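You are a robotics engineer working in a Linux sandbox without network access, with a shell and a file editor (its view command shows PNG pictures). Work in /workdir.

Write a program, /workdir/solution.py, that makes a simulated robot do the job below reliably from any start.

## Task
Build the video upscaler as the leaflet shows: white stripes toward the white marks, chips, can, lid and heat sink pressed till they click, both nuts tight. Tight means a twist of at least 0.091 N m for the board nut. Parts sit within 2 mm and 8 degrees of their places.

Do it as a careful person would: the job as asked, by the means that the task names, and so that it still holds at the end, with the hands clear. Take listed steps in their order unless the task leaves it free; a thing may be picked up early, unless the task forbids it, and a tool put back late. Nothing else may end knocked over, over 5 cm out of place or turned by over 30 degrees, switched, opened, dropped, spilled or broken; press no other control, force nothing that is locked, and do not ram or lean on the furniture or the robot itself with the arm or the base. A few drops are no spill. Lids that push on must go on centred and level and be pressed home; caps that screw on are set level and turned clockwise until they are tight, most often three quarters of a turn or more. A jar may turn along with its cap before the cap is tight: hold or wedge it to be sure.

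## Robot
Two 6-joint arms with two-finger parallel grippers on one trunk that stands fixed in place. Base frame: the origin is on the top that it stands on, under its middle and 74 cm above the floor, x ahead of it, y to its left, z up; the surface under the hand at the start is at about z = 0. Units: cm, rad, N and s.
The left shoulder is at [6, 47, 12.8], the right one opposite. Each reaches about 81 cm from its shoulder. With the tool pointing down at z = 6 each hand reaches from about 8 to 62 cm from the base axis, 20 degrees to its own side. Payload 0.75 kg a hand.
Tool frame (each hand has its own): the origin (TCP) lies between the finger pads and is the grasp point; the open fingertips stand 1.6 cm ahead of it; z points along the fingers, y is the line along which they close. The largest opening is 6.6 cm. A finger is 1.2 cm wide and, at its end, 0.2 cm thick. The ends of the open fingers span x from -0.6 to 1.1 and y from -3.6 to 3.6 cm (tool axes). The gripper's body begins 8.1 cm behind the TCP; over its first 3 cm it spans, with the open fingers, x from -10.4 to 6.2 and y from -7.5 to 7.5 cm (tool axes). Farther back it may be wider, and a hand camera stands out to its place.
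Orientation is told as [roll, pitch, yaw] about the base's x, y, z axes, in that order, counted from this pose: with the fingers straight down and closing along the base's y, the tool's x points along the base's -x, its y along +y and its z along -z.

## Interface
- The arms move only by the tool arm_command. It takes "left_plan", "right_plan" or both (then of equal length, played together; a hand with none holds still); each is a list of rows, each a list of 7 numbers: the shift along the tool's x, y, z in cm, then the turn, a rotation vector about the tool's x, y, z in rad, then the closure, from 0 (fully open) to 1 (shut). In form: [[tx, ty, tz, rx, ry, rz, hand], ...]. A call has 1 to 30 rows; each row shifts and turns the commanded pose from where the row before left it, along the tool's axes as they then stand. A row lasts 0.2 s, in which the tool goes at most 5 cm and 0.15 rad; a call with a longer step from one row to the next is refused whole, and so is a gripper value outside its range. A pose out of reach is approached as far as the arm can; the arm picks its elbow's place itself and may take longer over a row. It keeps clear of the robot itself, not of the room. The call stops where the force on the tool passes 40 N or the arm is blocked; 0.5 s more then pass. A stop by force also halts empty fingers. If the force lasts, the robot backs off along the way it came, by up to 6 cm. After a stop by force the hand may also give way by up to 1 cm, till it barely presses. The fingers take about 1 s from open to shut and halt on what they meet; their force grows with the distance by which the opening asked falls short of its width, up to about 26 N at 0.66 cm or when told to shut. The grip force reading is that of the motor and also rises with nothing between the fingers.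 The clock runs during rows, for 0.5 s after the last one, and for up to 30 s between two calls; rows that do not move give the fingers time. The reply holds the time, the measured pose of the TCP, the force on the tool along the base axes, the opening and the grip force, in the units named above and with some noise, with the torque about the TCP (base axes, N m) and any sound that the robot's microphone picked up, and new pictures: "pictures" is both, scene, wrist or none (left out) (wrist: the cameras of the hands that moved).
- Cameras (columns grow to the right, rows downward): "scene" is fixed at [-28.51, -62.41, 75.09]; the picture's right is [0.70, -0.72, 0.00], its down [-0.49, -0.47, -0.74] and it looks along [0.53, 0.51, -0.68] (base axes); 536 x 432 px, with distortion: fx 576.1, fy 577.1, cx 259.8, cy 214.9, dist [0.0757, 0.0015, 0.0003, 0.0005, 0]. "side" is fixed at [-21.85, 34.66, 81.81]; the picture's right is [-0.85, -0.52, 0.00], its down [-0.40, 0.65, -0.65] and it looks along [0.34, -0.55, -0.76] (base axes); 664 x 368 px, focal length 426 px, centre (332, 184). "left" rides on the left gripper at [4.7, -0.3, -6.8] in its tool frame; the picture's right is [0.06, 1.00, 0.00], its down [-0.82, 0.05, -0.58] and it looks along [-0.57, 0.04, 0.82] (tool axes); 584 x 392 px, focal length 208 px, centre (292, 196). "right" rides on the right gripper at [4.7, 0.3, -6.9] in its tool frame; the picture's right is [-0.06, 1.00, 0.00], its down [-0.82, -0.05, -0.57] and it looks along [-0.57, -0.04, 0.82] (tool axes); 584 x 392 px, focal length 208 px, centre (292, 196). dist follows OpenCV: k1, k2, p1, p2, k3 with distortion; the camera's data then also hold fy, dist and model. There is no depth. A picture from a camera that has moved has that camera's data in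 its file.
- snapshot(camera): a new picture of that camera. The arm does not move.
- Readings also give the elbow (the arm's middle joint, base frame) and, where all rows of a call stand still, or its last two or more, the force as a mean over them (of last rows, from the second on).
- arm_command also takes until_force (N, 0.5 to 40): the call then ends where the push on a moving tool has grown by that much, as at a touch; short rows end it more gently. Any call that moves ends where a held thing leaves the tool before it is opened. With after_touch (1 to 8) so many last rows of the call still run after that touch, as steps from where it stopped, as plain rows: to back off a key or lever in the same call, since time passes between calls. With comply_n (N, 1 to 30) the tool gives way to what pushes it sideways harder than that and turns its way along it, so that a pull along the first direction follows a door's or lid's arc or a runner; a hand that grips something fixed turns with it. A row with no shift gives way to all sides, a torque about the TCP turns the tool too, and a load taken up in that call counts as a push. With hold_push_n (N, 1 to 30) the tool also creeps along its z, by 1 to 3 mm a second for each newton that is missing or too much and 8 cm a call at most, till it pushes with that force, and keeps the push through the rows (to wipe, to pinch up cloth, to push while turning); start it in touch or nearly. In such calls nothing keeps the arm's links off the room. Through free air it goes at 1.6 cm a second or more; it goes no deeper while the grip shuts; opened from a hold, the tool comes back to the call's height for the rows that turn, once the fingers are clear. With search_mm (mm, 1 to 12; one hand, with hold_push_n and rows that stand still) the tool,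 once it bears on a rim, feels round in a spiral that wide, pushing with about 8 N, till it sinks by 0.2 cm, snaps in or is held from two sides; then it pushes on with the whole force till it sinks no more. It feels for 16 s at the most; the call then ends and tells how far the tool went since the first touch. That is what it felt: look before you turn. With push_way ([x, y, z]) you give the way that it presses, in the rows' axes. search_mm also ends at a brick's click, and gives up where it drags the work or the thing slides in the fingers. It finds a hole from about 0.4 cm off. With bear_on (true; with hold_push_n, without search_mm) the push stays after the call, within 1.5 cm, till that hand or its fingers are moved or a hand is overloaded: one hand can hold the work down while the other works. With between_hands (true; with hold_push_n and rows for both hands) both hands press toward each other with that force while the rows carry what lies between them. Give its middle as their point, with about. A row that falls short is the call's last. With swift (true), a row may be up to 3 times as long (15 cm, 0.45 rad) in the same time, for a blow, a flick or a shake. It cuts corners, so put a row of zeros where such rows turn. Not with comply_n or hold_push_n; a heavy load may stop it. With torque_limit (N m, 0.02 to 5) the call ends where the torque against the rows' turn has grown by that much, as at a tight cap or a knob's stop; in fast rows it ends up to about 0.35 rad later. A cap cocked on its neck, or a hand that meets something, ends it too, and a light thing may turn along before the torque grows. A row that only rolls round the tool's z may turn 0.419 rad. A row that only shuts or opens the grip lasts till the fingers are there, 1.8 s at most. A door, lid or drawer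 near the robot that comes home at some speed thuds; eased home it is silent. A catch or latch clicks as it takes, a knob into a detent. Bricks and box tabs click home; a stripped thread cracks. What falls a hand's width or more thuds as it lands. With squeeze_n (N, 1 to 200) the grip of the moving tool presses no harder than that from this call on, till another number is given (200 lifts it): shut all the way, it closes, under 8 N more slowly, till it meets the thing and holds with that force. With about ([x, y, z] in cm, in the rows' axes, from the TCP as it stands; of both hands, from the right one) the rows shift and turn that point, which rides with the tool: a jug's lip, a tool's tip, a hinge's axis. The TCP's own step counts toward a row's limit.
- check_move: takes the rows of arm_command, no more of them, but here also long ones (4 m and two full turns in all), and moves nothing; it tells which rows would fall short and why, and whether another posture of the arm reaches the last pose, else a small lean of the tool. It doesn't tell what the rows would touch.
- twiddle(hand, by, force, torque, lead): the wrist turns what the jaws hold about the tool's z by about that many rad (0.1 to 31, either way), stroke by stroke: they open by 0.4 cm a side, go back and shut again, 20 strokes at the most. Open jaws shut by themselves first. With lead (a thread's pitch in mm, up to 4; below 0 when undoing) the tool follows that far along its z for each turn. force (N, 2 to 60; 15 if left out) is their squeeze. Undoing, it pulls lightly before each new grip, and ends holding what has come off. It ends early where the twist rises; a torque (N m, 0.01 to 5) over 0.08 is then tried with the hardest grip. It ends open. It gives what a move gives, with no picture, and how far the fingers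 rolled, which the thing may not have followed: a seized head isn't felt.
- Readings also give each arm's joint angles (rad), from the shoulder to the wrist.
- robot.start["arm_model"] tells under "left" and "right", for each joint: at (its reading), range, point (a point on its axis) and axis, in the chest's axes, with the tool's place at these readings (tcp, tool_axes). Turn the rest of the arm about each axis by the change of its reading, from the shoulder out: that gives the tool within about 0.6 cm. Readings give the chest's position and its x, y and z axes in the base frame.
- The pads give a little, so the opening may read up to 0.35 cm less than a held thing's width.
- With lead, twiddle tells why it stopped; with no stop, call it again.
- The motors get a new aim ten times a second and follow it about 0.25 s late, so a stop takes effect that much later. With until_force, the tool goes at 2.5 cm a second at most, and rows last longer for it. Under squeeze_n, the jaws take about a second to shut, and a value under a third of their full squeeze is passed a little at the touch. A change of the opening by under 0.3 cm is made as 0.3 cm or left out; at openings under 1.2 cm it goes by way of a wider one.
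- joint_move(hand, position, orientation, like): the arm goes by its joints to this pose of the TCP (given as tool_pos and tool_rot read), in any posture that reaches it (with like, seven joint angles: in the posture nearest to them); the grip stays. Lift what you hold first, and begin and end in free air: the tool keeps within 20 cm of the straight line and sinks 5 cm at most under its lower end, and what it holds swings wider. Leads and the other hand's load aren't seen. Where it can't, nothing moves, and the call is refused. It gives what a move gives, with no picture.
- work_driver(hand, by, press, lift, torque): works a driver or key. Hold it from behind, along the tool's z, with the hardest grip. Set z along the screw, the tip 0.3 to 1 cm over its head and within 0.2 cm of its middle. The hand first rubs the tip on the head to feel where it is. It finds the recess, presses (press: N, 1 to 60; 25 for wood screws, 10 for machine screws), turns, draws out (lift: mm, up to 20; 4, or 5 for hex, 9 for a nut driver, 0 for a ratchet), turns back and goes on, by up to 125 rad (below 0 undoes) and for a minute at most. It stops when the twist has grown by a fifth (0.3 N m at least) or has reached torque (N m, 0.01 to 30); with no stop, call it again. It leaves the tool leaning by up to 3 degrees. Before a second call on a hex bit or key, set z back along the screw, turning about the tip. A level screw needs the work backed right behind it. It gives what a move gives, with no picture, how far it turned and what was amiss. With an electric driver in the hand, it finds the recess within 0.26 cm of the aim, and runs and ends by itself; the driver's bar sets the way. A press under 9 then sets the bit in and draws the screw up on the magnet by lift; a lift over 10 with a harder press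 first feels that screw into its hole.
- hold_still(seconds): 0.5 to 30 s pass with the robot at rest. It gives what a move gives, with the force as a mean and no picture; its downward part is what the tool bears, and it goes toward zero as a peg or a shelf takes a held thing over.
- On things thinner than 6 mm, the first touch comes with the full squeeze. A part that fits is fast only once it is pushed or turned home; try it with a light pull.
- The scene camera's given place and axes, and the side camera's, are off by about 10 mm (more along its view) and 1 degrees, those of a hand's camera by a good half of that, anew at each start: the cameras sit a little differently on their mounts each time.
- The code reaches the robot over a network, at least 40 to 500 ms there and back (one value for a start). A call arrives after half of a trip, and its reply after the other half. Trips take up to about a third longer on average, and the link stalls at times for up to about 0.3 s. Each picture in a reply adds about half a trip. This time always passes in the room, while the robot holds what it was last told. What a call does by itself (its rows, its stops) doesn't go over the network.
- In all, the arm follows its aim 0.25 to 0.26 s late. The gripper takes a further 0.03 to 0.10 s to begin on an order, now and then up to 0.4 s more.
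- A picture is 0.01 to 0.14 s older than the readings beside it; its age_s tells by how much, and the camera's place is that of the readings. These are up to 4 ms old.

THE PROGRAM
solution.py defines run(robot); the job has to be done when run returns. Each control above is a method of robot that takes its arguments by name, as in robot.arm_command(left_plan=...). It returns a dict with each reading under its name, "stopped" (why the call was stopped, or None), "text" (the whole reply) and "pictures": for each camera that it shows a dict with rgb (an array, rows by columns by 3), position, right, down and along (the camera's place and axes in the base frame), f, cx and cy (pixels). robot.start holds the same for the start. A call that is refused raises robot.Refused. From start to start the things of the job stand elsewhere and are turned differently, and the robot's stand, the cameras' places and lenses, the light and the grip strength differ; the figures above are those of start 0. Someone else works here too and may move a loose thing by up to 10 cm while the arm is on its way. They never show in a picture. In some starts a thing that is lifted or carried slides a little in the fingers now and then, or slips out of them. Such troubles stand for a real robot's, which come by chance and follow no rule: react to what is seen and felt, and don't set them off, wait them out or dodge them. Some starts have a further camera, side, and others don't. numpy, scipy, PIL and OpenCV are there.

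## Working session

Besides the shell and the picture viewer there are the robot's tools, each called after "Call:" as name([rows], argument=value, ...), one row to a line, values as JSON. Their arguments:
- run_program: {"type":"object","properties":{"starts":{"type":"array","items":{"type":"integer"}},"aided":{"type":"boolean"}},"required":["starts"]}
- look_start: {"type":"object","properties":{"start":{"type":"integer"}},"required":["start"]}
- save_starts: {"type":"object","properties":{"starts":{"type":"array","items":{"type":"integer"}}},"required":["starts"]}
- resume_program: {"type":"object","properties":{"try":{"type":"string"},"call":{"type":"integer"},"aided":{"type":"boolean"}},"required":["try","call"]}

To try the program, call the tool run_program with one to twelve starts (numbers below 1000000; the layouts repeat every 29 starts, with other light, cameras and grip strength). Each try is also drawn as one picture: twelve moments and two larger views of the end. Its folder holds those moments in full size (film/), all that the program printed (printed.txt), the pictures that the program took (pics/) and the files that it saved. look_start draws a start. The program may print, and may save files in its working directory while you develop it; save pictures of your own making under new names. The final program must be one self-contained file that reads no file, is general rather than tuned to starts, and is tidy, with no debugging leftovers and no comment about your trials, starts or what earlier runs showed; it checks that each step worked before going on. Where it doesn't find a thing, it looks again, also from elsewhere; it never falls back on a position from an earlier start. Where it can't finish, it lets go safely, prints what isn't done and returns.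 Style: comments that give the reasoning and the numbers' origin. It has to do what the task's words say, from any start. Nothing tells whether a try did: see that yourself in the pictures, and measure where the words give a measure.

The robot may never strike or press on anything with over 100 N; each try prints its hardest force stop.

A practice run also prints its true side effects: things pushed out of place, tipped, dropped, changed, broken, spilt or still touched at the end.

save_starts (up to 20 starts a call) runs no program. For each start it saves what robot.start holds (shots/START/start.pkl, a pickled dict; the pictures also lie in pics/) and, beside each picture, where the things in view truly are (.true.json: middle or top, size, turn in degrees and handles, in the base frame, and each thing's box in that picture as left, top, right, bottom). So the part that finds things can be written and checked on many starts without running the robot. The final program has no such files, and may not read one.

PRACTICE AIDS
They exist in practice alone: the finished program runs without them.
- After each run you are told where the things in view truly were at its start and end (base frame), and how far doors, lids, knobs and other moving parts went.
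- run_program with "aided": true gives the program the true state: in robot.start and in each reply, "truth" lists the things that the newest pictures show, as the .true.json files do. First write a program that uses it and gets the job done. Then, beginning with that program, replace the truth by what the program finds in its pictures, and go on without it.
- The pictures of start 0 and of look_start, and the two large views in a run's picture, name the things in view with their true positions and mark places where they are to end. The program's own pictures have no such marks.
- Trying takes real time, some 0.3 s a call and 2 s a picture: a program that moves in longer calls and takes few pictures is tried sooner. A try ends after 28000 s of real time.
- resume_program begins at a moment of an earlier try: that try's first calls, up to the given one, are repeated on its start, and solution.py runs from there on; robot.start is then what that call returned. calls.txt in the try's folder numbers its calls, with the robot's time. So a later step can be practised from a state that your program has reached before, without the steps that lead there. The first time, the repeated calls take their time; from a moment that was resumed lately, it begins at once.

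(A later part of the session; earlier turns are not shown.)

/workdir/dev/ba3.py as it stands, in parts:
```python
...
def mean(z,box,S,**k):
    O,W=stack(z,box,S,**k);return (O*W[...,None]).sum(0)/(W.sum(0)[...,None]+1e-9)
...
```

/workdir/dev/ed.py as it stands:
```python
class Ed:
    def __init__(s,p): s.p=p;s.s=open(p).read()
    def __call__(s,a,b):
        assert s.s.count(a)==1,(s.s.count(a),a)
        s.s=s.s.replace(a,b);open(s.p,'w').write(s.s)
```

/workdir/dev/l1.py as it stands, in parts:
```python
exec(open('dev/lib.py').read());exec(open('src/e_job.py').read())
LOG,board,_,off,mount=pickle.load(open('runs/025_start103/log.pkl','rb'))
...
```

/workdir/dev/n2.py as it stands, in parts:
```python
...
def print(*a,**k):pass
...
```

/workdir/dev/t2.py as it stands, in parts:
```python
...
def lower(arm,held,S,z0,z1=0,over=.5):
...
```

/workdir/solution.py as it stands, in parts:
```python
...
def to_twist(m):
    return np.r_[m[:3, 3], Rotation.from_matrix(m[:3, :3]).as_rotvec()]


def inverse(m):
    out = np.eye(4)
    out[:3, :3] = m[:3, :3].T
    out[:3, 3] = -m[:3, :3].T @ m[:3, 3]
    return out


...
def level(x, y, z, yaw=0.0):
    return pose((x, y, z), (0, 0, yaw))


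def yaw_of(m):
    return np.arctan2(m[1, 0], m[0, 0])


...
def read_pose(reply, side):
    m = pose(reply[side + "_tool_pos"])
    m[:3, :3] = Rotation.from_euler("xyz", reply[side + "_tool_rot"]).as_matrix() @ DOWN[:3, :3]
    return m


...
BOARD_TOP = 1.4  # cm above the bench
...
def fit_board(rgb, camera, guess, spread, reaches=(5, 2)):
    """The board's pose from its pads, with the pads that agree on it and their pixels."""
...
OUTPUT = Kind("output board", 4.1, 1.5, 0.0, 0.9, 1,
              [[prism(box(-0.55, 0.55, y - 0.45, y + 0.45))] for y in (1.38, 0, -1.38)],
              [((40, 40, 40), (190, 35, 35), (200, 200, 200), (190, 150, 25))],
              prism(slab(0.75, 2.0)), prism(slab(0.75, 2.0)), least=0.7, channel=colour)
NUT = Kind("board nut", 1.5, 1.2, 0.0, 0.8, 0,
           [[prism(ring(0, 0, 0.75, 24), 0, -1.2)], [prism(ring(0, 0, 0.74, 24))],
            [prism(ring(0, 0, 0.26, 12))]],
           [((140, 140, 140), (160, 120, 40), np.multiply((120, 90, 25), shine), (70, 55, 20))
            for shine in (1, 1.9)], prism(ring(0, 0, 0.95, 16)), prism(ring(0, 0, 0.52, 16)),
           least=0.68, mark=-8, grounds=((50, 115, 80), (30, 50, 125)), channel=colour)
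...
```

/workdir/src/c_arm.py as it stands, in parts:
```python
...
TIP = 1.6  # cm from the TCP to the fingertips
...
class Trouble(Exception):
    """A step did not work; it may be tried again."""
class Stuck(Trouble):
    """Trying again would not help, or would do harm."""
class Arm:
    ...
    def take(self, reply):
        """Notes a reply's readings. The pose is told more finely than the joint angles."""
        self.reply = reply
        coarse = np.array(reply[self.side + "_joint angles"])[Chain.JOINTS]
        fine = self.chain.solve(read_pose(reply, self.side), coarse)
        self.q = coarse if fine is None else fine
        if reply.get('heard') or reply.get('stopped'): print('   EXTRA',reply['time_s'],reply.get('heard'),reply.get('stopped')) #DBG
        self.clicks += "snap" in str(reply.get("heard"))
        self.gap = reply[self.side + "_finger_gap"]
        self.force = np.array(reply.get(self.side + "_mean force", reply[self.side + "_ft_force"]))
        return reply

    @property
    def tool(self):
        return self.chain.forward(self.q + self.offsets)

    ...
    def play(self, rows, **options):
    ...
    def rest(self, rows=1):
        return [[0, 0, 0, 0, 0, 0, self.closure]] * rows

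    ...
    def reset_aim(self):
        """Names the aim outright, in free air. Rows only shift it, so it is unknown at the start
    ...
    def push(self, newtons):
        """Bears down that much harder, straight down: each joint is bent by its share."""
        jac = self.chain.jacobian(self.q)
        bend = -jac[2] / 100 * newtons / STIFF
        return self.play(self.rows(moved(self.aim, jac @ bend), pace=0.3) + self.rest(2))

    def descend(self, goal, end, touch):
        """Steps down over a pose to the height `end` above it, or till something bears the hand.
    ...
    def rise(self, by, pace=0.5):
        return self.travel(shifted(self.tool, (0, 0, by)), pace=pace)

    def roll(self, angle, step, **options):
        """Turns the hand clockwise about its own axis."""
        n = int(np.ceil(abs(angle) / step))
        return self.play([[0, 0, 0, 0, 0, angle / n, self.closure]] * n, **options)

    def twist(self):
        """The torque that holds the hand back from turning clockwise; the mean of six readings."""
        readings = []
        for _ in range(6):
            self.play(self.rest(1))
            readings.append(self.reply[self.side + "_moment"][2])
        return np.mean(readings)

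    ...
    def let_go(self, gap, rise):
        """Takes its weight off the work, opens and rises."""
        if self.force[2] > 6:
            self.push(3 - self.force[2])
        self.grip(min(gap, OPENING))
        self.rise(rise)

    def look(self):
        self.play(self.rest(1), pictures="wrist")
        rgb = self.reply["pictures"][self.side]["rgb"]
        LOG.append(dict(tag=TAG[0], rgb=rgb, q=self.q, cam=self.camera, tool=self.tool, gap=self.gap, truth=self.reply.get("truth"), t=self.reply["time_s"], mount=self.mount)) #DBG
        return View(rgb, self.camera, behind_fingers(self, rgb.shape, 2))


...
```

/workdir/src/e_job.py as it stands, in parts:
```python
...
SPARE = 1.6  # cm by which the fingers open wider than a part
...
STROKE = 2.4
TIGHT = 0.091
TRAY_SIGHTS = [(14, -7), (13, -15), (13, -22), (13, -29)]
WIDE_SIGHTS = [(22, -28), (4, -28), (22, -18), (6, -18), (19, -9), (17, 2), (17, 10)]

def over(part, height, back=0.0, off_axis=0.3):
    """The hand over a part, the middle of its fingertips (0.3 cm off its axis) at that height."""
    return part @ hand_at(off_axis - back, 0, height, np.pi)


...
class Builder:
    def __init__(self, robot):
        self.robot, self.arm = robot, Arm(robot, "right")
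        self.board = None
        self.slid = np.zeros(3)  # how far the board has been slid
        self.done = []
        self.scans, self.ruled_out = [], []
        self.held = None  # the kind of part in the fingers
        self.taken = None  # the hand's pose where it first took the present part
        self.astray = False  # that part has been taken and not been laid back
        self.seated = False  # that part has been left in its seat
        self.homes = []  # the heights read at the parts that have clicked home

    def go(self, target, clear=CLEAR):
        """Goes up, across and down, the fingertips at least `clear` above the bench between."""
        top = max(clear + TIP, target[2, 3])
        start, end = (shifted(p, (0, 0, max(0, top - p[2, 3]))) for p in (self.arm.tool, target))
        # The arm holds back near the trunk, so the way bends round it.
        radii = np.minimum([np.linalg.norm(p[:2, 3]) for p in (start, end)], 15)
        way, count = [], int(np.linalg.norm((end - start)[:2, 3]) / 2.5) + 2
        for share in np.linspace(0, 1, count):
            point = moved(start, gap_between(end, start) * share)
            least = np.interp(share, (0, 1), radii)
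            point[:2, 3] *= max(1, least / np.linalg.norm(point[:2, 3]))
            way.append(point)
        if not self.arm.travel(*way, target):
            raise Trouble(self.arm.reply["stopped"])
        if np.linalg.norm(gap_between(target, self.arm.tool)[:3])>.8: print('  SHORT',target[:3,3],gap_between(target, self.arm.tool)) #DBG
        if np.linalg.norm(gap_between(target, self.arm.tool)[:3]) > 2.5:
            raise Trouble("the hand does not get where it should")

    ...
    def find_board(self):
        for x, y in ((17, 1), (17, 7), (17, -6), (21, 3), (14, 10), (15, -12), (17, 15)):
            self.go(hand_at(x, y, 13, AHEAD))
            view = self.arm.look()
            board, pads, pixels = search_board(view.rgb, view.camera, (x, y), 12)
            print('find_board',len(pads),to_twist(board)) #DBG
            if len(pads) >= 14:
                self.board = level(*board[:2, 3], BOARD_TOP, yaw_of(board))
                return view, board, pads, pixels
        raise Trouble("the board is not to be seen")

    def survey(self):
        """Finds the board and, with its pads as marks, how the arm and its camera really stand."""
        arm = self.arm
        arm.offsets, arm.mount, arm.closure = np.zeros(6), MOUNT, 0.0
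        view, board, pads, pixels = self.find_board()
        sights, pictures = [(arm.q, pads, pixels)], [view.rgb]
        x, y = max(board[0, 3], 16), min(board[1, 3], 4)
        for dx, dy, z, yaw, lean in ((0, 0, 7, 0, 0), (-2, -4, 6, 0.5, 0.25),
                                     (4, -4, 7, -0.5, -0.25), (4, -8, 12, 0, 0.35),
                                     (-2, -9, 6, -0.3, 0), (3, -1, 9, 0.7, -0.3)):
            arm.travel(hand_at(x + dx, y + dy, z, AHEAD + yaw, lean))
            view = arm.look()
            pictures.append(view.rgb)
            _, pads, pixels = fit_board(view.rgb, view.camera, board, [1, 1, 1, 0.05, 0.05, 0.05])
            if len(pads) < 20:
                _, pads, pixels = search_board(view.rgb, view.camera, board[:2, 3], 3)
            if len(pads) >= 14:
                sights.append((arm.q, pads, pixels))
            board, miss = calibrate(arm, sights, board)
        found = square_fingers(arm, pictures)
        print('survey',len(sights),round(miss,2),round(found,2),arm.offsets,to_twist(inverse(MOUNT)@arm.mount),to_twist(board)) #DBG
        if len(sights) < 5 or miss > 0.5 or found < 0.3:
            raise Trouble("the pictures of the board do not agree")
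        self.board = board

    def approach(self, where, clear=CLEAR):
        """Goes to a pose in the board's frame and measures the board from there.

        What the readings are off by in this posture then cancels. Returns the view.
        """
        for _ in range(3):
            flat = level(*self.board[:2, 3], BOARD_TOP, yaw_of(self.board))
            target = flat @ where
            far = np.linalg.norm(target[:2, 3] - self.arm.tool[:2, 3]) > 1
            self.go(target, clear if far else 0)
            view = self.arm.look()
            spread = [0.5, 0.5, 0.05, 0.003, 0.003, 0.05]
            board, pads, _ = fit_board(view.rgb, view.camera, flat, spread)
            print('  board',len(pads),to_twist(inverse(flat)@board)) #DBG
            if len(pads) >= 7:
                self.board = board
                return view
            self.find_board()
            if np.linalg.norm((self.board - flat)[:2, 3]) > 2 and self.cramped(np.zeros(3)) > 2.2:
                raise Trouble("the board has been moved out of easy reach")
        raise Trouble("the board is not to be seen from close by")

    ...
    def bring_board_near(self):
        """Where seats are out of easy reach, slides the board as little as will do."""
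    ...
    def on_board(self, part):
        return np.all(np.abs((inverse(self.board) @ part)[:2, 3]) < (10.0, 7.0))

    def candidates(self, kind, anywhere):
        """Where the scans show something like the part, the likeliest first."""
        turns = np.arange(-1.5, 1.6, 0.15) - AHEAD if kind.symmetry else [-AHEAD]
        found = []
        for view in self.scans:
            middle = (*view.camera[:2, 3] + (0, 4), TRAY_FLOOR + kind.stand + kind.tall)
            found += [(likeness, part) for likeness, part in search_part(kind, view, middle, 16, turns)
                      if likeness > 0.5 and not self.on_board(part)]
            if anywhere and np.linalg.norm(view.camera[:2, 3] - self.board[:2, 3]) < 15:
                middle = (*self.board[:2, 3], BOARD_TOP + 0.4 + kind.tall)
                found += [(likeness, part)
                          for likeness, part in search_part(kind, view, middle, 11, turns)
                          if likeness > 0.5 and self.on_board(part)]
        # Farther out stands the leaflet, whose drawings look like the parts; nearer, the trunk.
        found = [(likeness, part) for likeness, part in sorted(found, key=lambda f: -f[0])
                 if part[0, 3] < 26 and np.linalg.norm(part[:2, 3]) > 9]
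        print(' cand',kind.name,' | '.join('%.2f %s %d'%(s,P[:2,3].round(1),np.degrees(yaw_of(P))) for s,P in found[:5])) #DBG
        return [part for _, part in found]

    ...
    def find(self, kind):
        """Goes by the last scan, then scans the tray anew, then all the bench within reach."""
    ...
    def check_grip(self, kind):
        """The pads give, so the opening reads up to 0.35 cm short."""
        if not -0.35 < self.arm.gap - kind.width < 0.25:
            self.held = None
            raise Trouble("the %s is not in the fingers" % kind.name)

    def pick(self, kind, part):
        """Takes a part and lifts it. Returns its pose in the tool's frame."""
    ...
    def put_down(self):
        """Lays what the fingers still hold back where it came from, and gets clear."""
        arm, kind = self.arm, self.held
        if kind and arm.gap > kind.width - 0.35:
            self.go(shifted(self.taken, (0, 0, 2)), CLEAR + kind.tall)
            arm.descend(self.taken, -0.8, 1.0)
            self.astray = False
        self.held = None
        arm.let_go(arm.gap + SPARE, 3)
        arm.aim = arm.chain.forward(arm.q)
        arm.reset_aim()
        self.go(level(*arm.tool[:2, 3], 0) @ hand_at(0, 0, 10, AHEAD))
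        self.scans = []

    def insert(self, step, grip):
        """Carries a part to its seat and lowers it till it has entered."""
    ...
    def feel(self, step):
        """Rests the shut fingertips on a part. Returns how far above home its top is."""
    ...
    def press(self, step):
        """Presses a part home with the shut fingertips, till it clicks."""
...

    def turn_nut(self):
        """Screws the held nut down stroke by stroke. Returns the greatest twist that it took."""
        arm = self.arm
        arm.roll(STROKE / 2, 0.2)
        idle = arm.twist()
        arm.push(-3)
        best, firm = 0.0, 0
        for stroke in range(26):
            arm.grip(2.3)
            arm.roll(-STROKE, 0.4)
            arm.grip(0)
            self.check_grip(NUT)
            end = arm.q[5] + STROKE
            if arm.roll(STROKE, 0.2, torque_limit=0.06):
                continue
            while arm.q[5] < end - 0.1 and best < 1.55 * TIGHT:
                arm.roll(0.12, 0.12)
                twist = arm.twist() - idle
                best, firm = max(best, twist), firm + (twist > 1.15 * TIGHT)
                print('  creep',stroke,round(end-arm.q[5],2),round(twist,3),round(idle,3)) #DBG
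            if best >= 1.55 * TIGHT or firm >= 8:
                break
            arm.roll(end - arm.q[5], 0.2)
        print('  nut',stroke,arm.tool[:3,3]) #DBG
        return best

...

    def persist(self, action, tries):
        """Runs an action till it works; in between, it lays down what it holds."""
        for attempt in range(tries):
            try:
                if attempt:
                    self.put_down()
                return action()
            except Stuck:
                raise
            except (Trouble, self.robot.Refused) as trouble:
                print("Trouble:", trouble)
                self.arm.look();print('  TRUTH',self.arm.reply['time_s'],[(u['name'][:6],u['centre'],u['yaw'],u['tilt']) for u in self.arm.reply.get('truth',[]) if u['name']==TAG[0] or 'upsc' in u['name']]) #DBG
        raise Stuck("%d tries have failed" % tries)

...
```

```bash
cd /workdir && awk '/^[0-9]/{ if($1>1030 && $3!=q){print; } q=$3; next} /creep/{next} {print}' runs/026_start103/dbg.txt | cut -c1-150 | sed -E 's/ +/ /g; s/stopped in row ([0-9]+).*: the (torque|held).*/row \1 \2/' | head -95
```

```text
 EXTRA 1008.8 None row 11 torque
1032.8 q6 0.65 gap 1.39 [-24 -17 -78] [1. 2. 0.] [-0.15 -0.09 0.01] 0.001 [-0.002 -0.006]
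TRUTH [('upscal', [16.2, 0.2, 1.7], -80.0, 0), ('board ', [21.7, -5.7, 3.2], 77.0, 0), ('board ', [17.7, -32.6, 1.0], -89.0, 0)]
1037.7 q6 -1.73 gap 2.29 [-17 -16 -78] [ 2. -1. -0.] [-0.02 -0.04 -0.02] -0.022 [ 0.001 -0.005]
1039.0 q6 -1.74 gap 1.39 [-17 -17 -78] [-0. -0. 1.] [-0.02 -0.01 0.02] 0.019 [ 0.001 -0.005]
 EXTRA 1042.0 None row 7 torque
1042.0 q6 -0.80 gap 1.39 [-21 -23 -78] [1. 2. 0.] [-0.05 -0.03 -0.05] -0.053 [ 0. -0.009]
1043.0 q6 -0.69 gap 1.39 [-22 -23 -78] [-0. -1. 2.] [0.07 0.01 0.06] 0.063 [-0.001 -0.008]
1050.7 q6 -0.57 gap 1.39 [-23 -23 -78] [-0. -0. 1.] [ 0.14 -0.06 0.01] 0.012 [-0.001 -0.008]
1058.3 q6 -0.45 gap 1.39 [-24 -23 -78] [-1. -3. -0.] [0.15 0.05 0.04] 0.047 [-0. -0.008]
1066.2 q6 -0.34 gap 1.39 [-24 -23 -78] [-0. -3. -0.] [0.16 0.04 0.05] 0.057 [-0.002 -0.009]
1067.3 q6 -0.33 gap 1.39 [-24 -23 -78] [-1. -3. 0.] [ 0.17 -0.04 0.04] 0.044 [-0.002 -0.009]
1074.0 q6 -0.22 gap 1.39 [-25 -22 -78] [0. 2. 6.] [-0.21 0.19 0.04] 0.041 [-0.003 -0.011]
1075.1 q6 -0.21 gap 1.39 [-25 -22 -78] [-0. -0. 0.] [ 0.04 -0.02 0.01] 0.010 [-0.003 -0.011]
1081.7 q6 -0.10 gap 1.39 [-26 -22 -78] [0. 1. 4.] [-0.15 0.21 0.04] 0.044 [-0.004 -0.01 ]
1082.8 q6 -0.09 gap 1.39 [-26 -22 -78] [0. 1. 5.] [-0.18 0.19 -0.06] -0.058 [-0.004 -0.01 ]
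1089.3 q6 0.02 gap 1.39 [-29 -23 -77] [-3. -3. -1.] [ 0.21 -0.09 0.04] 0.043 [-0.003 -0.008]
1097.1 q6 0.15 gap 1.39 [-30 -22 -77] [0. 3. 3.] [-0.12 0.21 0.02] 0.025 [-0.004 -0.011]
1105.0 q6 0.27 gap 1.39 [-32 -24 -77] [-3. -3. -0.] [ 0.22 -0.12 0.03] 0.032 [-0.004 -0.01 ]
1112.6 q6 0.39 gap 1.39 [-33 -23 -77] [ 0. -0. 3.] [-0.14 0.21 0.03] 0.035 [-0.004 -0.013]
1120.3 q6 0.51 gap 1.39 [-34 -22 -77] [ 0. -0. 1.] [-0.12 0.15 0.03] 0.033 [-0.003 -0.01 ]
1128.3 q6 0.62 gap 1.39 [-35 -24 -79] [-2. -3. -1.] [ 0.23 -0.05 0.03] 0.036 [-0.003 -0.01 ]
1130.4 q6 0.63 gap 1.39 [-35 -24 -79] [-2. -3. -0.] [ 0.2 -0.07 0.01] 0.014 [-0.004 -0.012]
1135.9 q6 0.65 gap 1.39 [-35 -23 -79] [1. 1. 2.] [-0.19 0.09 0.08] 0.077 [-0.005 -0.012]
1137.2 q6 0.66 gap 2.29 [-26 -18 -78] [0. 1. 1.] [-0.15 0.07 0.02] 0.018 [-0.004 -0.009]
TRUTH [('upscal', [16.2, 0.2, 1.7], -80.0, 0), ('board ', [21.7, -5.8, 3.1], -59.0, 0), ('board ', [17.7, -32.6, 1.0], -89.0, 0)]
1140.5 q6 -1.72 gap 2.29 [-12 -20 -77] [-0. -1. 1.] [ 0.15 -0.03 -0.04] -0.036 [-0. -0.007]
1141.9 q6 -1.73 gap 1.39 [-11 -22 -77] [ 0. 1. -0.] [ 0.02 -0.03 0.03] 0.029 [-0.002 -0.009]
1146.8 q6 0.66 gap 1.39 [-42 -24 -80] [1. 3. 2.] [-0.09 0.15 0.03] 0.034 [-0.003 -0.011]
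TRUTH [('upscal', [16.2, 0.2, 1.7], -80.0, 0), ('board ', [21.7, -5.7, 3.1], 166.0, 0), ('board ', [17.7, -32.6, 1.0], -89.0, 0)]
1151.5 q6 -1.73 gap 2.29 [-16 -17 -76] [2. 3. 0.] [-0.12 0.02 0.02] 0.017 [-0.001 -0.004]
1158.0 q6 0.65 gap 1.39 [-38 -24 -78] [-1. -4. -0.] [0.14 0.08 0.03] 0.039 [-0.004 -0.009]
1159.2 q6 0.66 gap 2.29 [-33 -27 -77] [-1. -2. 0.] [ 0.14 0. -0.01] -0.005 [-0.003 -0.01 ]
TRUTH [('upscal', [16.2, 0.2, 1.7], -80.0, 0), ('board ', [21.7, -5.7, 3.1], 30.0, 0), ('board ', [17.7, -32.6, 1.0], -89.0, 0)]
1162.6 q6 -1.72 gap 2.29 [-32 -26 -76] [-1. -3. -1.] [0.17 0.03 0. ] 0.007 [-0.003 -0.011]
1164.0 q6 -1.73 gap 1.39 [-30 -24 -75] [-1. -2. 1.] [ 0.03 -0.05 -0.04] -0.041 [-0.002 -0.009]
1168.9 q6 0.66 gap 1.39 [-34 -26 -78] [0. 0. 3.] [-0.13 0.23 -0.03] -0.024 [-0.003 -0.009]
TRUTH [('upscal', [16.2, 0.1, 1.7], -80.0, 0), ('board ', [21.7, -5.8, 3.0], -105.0, 0), ('board ', [17.7, -32.6, 1.0], -89.0, 0)]
1173.6 q6 -1.72 gap 2.29 [-29 -26 -76] [-0. -2. -1.] [ 0.07 -0.04 0.01] 0.011 [-0.003 -0.01 ]
1174.9 q6 -1.73 gap 1.39 [-28 -27 -76] [-1. -3. 0.] [ 0.19 -0.05 0.01] 0.014 [-0.002 -0.011]
1179.0 q6 0.67 gap 1.39 [-38 -27 -78] [-0. 1. 2.] [-0.05 0.27 0.01] 0.021 [-0.002 -0.01 ]
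TRUTH [('upscal', [16.2, 0.1, 1.7], -80.0, 0), ('board ', [21.7, -5.8, 3.0], 120.0, 0), ('board ', [17.7, -32.6, 1.0], -89.0, 0)]
1183.6 q6 -1.72 gap 2.29 [-20 -26 -78] [ 0. -0. -1.] [ 0.11 -0.06 -0.02] -0.019 [-0.002 -0.008]
1185.0 q6 -1.73 gap 1.39 [-21 -27 -77] [ 0. -0. -0.] [-0.01 -0.09 0.03] 0.026 [-0.002 -0.008]
1189.9 q6 0.66 gap 1.39 [-38 -27 -78] [1. 0. 3.] [-0.09 0.16 0.05] 0.054 [-0.003 -0.011]
1191.4 q6 0.67 gap 2.29 [-27 -30 -77] [0. 1. 1.] [ 0.12 -0.03 -0.03] -0.027 [-0.001 -0.009]
TRUTH [('upscal', [16.2, 0.1, 1.7], -80.0, 0), ('board ', [21.7, -5.8, 3.0], -15.0, 0), ('board ', [17.7, -32.6, 1.0], -89.0, 0)]
1195.0 q6 -1.73 gap 2.29 [-21 -15 -77] [0. 0. 0.] [ 0. 0.01 -0.05] -0.050 [-0.001 -0.004]
 EXTRA 1199.4 None row 7 torque
1199.4 q6 -0.58 gap 1.39 [-26 -21 -78] [1. 1. 0.] [ 0.01 -0.09 -0.09] -0.093 [-0.001 -0.008]
1200.5 q6 -0.49 gap 1.39 [-27 -22 -78] [-2. -2. 0.] [ 0.18 -0.02 0.09] 0.095 [-0.001 -0.008]
1204.9 q6 -0.48 gap 1.39 [-27 -21 -78] [-1. -2. 0.] [ 0.13 -0.06 0.04] 0.042 [-0.001 -0.009]
1208.2 q6 -0.38 gap 1.39 [-27 -22 -78] [-2. -2. -1.] [ 0.17 -0.03 0.16] 0.164 [-0.002 -0.01 ]
1209.4 q6 -0.37 gap 1.39 [-27 -22 -78] [-1. -1. 0.] [ 0.14 -0.03 0.13] 0.133 [-0.002 -0.01 ]
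1216.2 q6 -0.26 gap 1.39 [-27 -21 -78] [2. 0. 2.] [-0.15 0.16 0.18] 0.182 [-0.001 -0.01 ]
1218.3 q6 -0.25 gap 1.39 [-28 -21 -78] [1. 1. 2.] [-0.15 0.1 0.14] 0.140 [ 0.001 -0.011]
1223.7 q6 -0.15 gap 1.39 [-29 -23 -78] [-1. -2. 0.] [0.12 0. 0.26] 0.263 [ 0.001 -0.01 ]
1224.9 q6 -0.14 gap 1.39 [-29 -23 -78] [-1. -2. 0.] [ 0.06 -0.1 0.15] 0.147 [ 0.001 -0.01 ]
1227.1 q6 -0.13 gap 1.39 [-29 -23 -78] [-1. -2. 0.] [0.17 0. 0.14] 0.145 [-0. -0.011]
1231.5 q6 -0.03 gap 1.42 [-30 -25 -79] [-0. -2. 6.] [0.06 0.09 0.27] 0.276 [ 0.001 -0.012]
1232.6 q6 -0.02 gap 1.42 [-30 -25 -79] [0. 0. 4.] [-0.15 0.14 0.2 ] 0.202 [ 0. -0.012]
1233.8 q6 -0.01 gap 1.42 [-31 -25 -79] [0. 0. 4.] [-0.13 0.14 0.14] 0.142 [ 0. -0.012]
1239.5 q6 0.10 gap 1.45 [-34 -32 -78] [-0. -2. 3.] [-0.09 0.09 0.17] 0.171 [-0.002 -0.014]
1241.7 q6 0.11 gap 1.45 [-34 -32 -79] [-0. -1. 3.] [-0.2 0.05 0.15] 0.145 [-0.002 -0.013]
1247.2 q6 0.23 gap 1.45 [-36 -31 -79] [-1. 0. 1.] [-0.18 0.11 0.15] 0.149 [-0.001 -0.01 ]
1249.4 q6 0.24 gap 1.48 [-36 -31 -79] [0. 0. 2.] [-0.13 0.08 0.07] 0.069 [-0.002 -0.011]
1255.0 q6 0.34 gap 1.45 [-37 -30 -79] [-0. -1. 1.] [-0.03 0.18 0.11] 0.117 [-0.003 -0.01 ]
1256.0 q6 0.36 gap 1.45 [-38 -30 -79] [-1. -0. 1.] [-0.11 0.05 0.13] 0.128 [-0.002 -0.011]
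1262.6 q6 0.46 gap 1.45 [-42 -31 -77] [-1. -1. 1.] [-0.06 0.05 0.15] 0.150 [-0.002 -0.01 ]
1263.8 q6 0.47 gap 1.45 [-41 -31 -77] [-0. -0. 1.] [-0.12 0.07 0.13] 0.129 [-0.003 -0.009]
1264.9 q6 0.48 gap 1.45 [-41 -31 -78] [-1. -1. 2.] [-0.11 0.03 0.06] 0.057 [-0.003 -0.009]
1270.2 q6 0.58 gap 1.45 [-48 -33 -76] [-2. -4. -0.] [0.16 0.03 0.17] 0.177 [-0.003 -0.011]
1271.3 q6 0.59 gap 1.45 [-48 -33 -76] [-1. 0. 2.] [-0.23 0.05 0.08] 0.074 [-0.004 -0.011]
1277.9 q6 0.66 gap 1.45 [-49 -33 -76] [-0. -0. 0.] [-0.11 0.12 0.16] 0.162 [-0.002 -0.01 ]
1279.2 q6 0.68 gap 2.26 [-29 -33 -76] [0. 0. 1.] [-0.15 0.03 0.02] 0.016 [ 0. -0.008]
1280.3 q6 0.67 gap 2.26 [-29 -33 -76] [0. 1. 0.] [-0.12 0.04 0.03] 0.028 [-0.001 -0.006]
TRUTH [('upscal', [16.2, 0.1, 1.7], -80.0, 0), ('board ', [21.7, -5.8, 3.0], -133.0, 0), ('board ', [17.7, -32.6, 1.0], -89.0, 0)]
1282.6 q6 -1.71 gap 2.26 [-26 -32 -71] [-1. -2. 0.] [ 0.09 0.02 -0.01] -0.006 [-0.001 -0.007]
1283.9 q6 -1.72 gap 1.48 [-28 -28 -71] [-1. -3. 0.] [ 0.14 -0.1 0.02] 0.021 [-0.002 -0.006]
 EXTRA 1285.1 None row 2 torque
1285.1 q6 -1.69 gap 1.48 [-24 -30 -71] [ 1. 2. -1.] [-0.05 -0.06 -0.06] -0.064 [-0.002 -0.007]
1286.2 q6 -1.61 gap 1.48 [-23 -31 -71] [-0. 1. -1.] [ 0.15 -0.03 0.11] 0.114 [-0.001 -0.007]
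1293.9 q6 -1.48 gap 1.48 [-24 -33 -71] [-0. -0. 1.] [ 0.16 -0.03 0.08] 0.084 [-0.001 -0.008]
1299.4 q6 -1.47 gap 1.48 [-24 -33 -72] [1. 0. 0.] [ 0.1 -0.04 0.06] 0.062 [-0.002 -0.009]
1301.5 q6 -1.35 gap 1.42 [-21 -40 -73] [ 0. -1. -0.] [ 0.16 -0.03 -0.03] -0.026 [-0.002 -0.011]
1302.6 q6 -1.34 gap 1.42 [-21 -40 -73] [0. 0. 0.] [ 0.06 0. -0.02] -0.018 [-0.001 -0.011]
1309.0 q6 -1.24 gap 1.39 [-18 -44 -74] [-1. -2. 4.] [0.02 0.03 0.06] 0.062 [ 0. -0.013]
1310.1 q6 -1.23 gap 1.39 [-18 -44 -74] [ 0. -1. 3.] [-0.15 0.08 0.08] 0.079 [ 0.001 -0.012]
1316.8 q6 -1.13 gap 1.39 [-24 -41 -74] [ 0. -0. -0.] [-0.08 -0.01 0.22] 0.216 [-0.001 -0.011]
1324.5 q6 -1.01 gap 1.42 [-22 -43 -73] [-1. -3. 5.] [0.14 0.03 0.24] 0.246 [ 0. -0.013]
1326.6 q6 -1.00 gap 1.42 [-23 -43 -73] [ 1. -1. 2.] [-0.11 0.14 0.16] 0.163 [-0. -0.012]
1332.2 q6 -0.89 gap 1.45 [-19 -51 -74] [-0. -3. 4.] [0.05 0. 0.23] 0.231 [ 0.001 -0.015]
1333.3 q6 -0.88 gap 1.45 [-19 -51 -74] [ 1. -0. 3.] [-0.12 0.1 0.17] 0.171 [ 0. -0.015]
1340.0 q6 -0.76 gap 1.42 [-16 -55 -74] [-0. -5. 4.] [ 0.1 -0.03 0.15] 0.152 [-0.001 -0.015]
1344.3 q6 -0.75 gap 1.42 [-16 -55 -74] [-1. -3. 1.] [-0.06 0.03 0.07] 0.069 [ 0. -0.013]
```

```bash
cd /workdir && python3 - <<'E'
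import re,glob,numpy as np
out=[]
for d in sorted(glob.glob('runs/02[45]_*')):
    t=open(d+'/dbg.txt').read();P=np.mean([float(x) for x in re.findall(r'press.*?(-?\d\.\d+) \[',t)])
    for b in t.split('== ')[8:]:
        m=re.search(r'  nut (\d+) \[(.*)\]',b)
        if m:
            z=float(m[2].split()[2]);n=b.count('torque grew')
            f=re.findall(r'\|(-?\d+)\) \[',b[:m.start()])[-1]
            out.append((round(z-1.6-2.36-P,2),n,d[-3:],m[1],f))
for o in sorted(out): print(*o,end=' ; ')
E
```

```text
-0.05 3 106 15 16 ; -0.0 3 101 15 15 ; 0.01 1 100 15 14 ; 0.01 1 111 15 14 ; 0.01 1 118 15 15 ; 0.01 2 116 14 13 ; 0.02 7 118 15 14 ; 0.03 1 112 15 14 ; 0.03 1 115 15 15 ; 0.04 3 107 15 17 ; 0.05 5 116 15 14 ; 0.06 1 117 15 16 ; 0.07 1 110 15 13 ; 0.08 1 104 15 16 ; 0.08 1 105 15 13 ; 0.08 4 117 16 13 ; 0.09 1 106 15 15 ; 0.1 1 108 15 15 ; 0.1 1 116 15 14 ; 0.11 1 101 15 14 ; 0.14 1 116 15 13 ; 0.15 1 114 15 15 ; 0.17 1 107 15 13 ; 0.17 1 111 15 16 ; 0.19 1 100 15 13 ; 0.22 1 110 15 13 ; 0.23 1 104 15 13 ; 0.23 1 109 15 13 ; 0.23 1 113 15 13 ; 0.23 1 119 15 12 ; 0.24 1 102 15 14 ; 0.26 1 115 15 12 ; 0.28 2 105 16 13 ; 0.3 1 119 15 13 ; 0.31 1 114 15 13 ; 0.32 1 102 15 10 ; 0.34 1 109 15 13 ; 0.38 1 113 15 13 ; 0.41 1 108 15 14 ; 0.43 1 112 15 13 ; 
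```

```bash
cd /workdir && python3 - <<'E'
import sys;sys.path.insert(0,'dev')
from ed import Ed
r=Ed('src/c_arm.py')
r("""        self.force = np.array(reply.get(self.side + "_mean force", reply[self.side + "_ft_force"]))
""","""        self.force = np.array(reply.get(self.side + "_mean force", reply[self.side + "_ft_force"]))
        # About the hand's own axis, only the last joint's friction shows in the torque.
        self.torque = -read_pose(reply, self.side)[:3, 2] @ reply[self.side + "_moment"]
""")
r("""            readings.append(self.reply[self.side + "_moment"][2])""","""            readings.append(self.torque)""")
s=open('src/e_job.py').read()
a=s.index('    def turn_nut');b=s.index('    def persist')
s=s[:a]+'''    def stroke(self, end):
        """Turns the held nut till the wrist reads `end`. Returns the twists that it bore, if any."""
        arm, twists = self.arm, []
        while arm.q[5] < end - 0.1:
            if not twists and arm.roll(end - arm.q[5], 0.2, torque_limit=0.07):
                self.idle.append(arm.torque)
                break
            arm.roll(0.12, 0.12)
            twists.append(arm.twist() - np.median(self.idle))
            print('  creep',len(self.idle),round(end-arm.q[5],2),round(twists[-1],3),round(np.median(self.idle),3),arm.gap) #DBG
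            if len(twists) > 1 and max(twists[-2:]) < TIGHT / 2:
                twists = []
            elif len(twists) > 5 or sum(twist > 1.35 * TIGHT for twist in twists) > 1:
                break
        return twists

    def turn_nut(self):
        """Screws the held nut down stroke by stroke. Returns the twist that it surely took."""
        arm = self.arm
        end, best, firm = arm.q[5] + STROKE / 2, 0.0, 0
        for count in range(24):
            self.check_grip(NUT)
            twists = self.stroke(end)
            if len(twists) > 1:
                best, firm = max(best, sorted(twists)[-2]), firm + 1
            if best > 1.15 * TIGHT or firm > 3:
                break
            if count == 0:
                arm.play(arm.rest(3))
                arm.push(min(0, 7.5 - arm.force[2]))
            arm.grip(2.3)
            arm.roll(end - STROKE - arm.q[5], 0.4)
            arm.grip(0)
        print('  nut',count,arm.tool[:3,3],round(best,3)) #DBG
        return best

    def feel_nut(self, step):
        """Returns how far above home the nut stands on its stud, whose bare tip lies 0.26 lower."""
        height = self.feel(step)
        self.arm.let_go(0, 1.5)
        if not -0.15 < height < step.entered:
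            self.seated = False
            raise Trouble("the nut is not on its stud")
        return height

    def retake_nut(self, step):
        arm = self.arm
        height = self.feel_nut(step)
        arm.grip(NUT.width + SPARE)
        arm.descend(over(self.board @ step.seat, height - NUT.depth, off_axis=0), 0.1, 0.9)
        arm.grip(0)

    def tighten(self, step):
        arm = self.arm
        twist = self.turn_nut()
        arm.grip(2.5)
        arm.rise(3.5)
        arm.reset_aim()
        height = self.feel_nut(step)
        print('  nut height',round(height,2),round(twist,3)) #DBG
        if height > 0.2 and twist > TIGHT:
            raise Stuck("the nut jams %.1f cm short of home" % height)
        if height > 0.2 or twist < 1.05 * TIGHT:
            raise Trouble("the nut is not tight: it took %.3f N m" % twist)

    def fit(self, step):
        arm, kind = self.arm, step.kind
        clicks = arm.clicks
        if not self.seated:
            self.bring_board_near()
            part = self.find(kind)
            askew = self.astray and self.on_board(part)
            grip = self.pick(kind, part)
            if askew:
                raise Trouble("the %s may lie askew, so it goes back to the tray" % kind.name)
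            clicks = arm.clicks
            self.insert(step, grip)
            if kind is not NUT:
                arm.let_go(kind.width + SPARE, kind.depth + 1.8)
        elif kind is NUT:
            self.retake_nut(step)
        if kind is NUT:
            self.tighten(step)
        elif kind is not OUTPUT and arm.clicks == clicks:
            self.press(step)

'''+s[b:]
a=s.index('        for _ in range(3):\n            flat =');b=s.index('            self.find_board()\n            if np.linalg.norm((self.board - flat)')
s=s[:a]+'''        # Once fitted, the output board hides the pads around it, so the middle ones must serve.
        sight = over(level(0, where[1, 3] / 2, 0), 4.5) if len(self.done) > 6 else where
        for _ in range(3):
            flat = level(*self.board[:2, 3], BOARD_TOP, yaw_of(self.board))
            self.go(flat @ sight, clear)
            view = self.arm.look()
            spread = [0.5, 0.5, 0.05, 0.003, 0.003, 0.05]
            board, pads, _ = fit_board(view.rgb, view.camera, flat, spread)
            print('  board',len(pads),to_twist(inverse(flat)@board)) #DBG
            if len(pads) >= 7:
                self.board = board
                if sight is not where:
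                    self.go(board @ where, clear)
                    view = self.arm.look()
                return view
'''+s[b:]
open('src/e_job.py','w').write(s)
r=Ed('src/e_job.py')
r("""        top = max(clear + TIP, target[2, 3])
""","""        far = np.linalg.norm((target - self.arm.tool)[:2, 3]) > 1
        top = max(far * (clear + TIP), target[2, 3])
""")
r("""        self.homes = []  # the heights read at the parts that have clicked home
""","""        self.homes = []  # the heights read at the parts that have clicked home
        self.idle = [0.03] * 3  # the torques read while a nut ran free: the wrist's friction
""")
r("(21, 3), (14, 10), (15, -12), (17, 15))","(21, 3), (12, 7), (15, -12))")
r("(17, 2), (17, 10)]","(17, 0), (16, 7)]")
r("""                      if likeness > 0.5 and not self.on_board(part)]""","""                      if likeness > kind.least - 0.2 and not self.on_board(part)]""")
r("""if likeness > 0.5 and self.on_board(part)]""","""if likeness > kind.least - 0.2 and self.on_board(part)]""")
r("""        arm, kind = self.arm, self.held
        if kind and""","""        arm, kind = self.arm, self.held
        arm.play(arm.rest(3))
        if kind and""")
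E
cat > dev/s.sh <<'E'
# short view of a run's dbg
for r in "$@"; do echo -n "#### ${r#*_start} "; grep -E '^(==|Trouble|Stopped|Not done|All parts|END|survey|  TRUTH|  nut [0-9h]|Traceback|.*Error|HOOK)|EXTRA.*(thud|crack)' runs/$r/dbg.txt | cut -c1-200 | awk '/^==/{printf "%s ",substr($2,1,2);next}/^  nut h/{printf "h%s t%s] ",$3,$4;next}/^  nut/{gsub(/[][]/," ");printf "[n%s z%s ",$2,$5;next}/^survey/{printf "(%s %s %s) ",$2,$3,$4;next}/^All/{printf "OK ";next}{print}'; done
E
sh mk.sh dev/quiet.py; python3 -c "
import ast;ast.parse(open('solution.py').read())"
```

```text
(no output)
```

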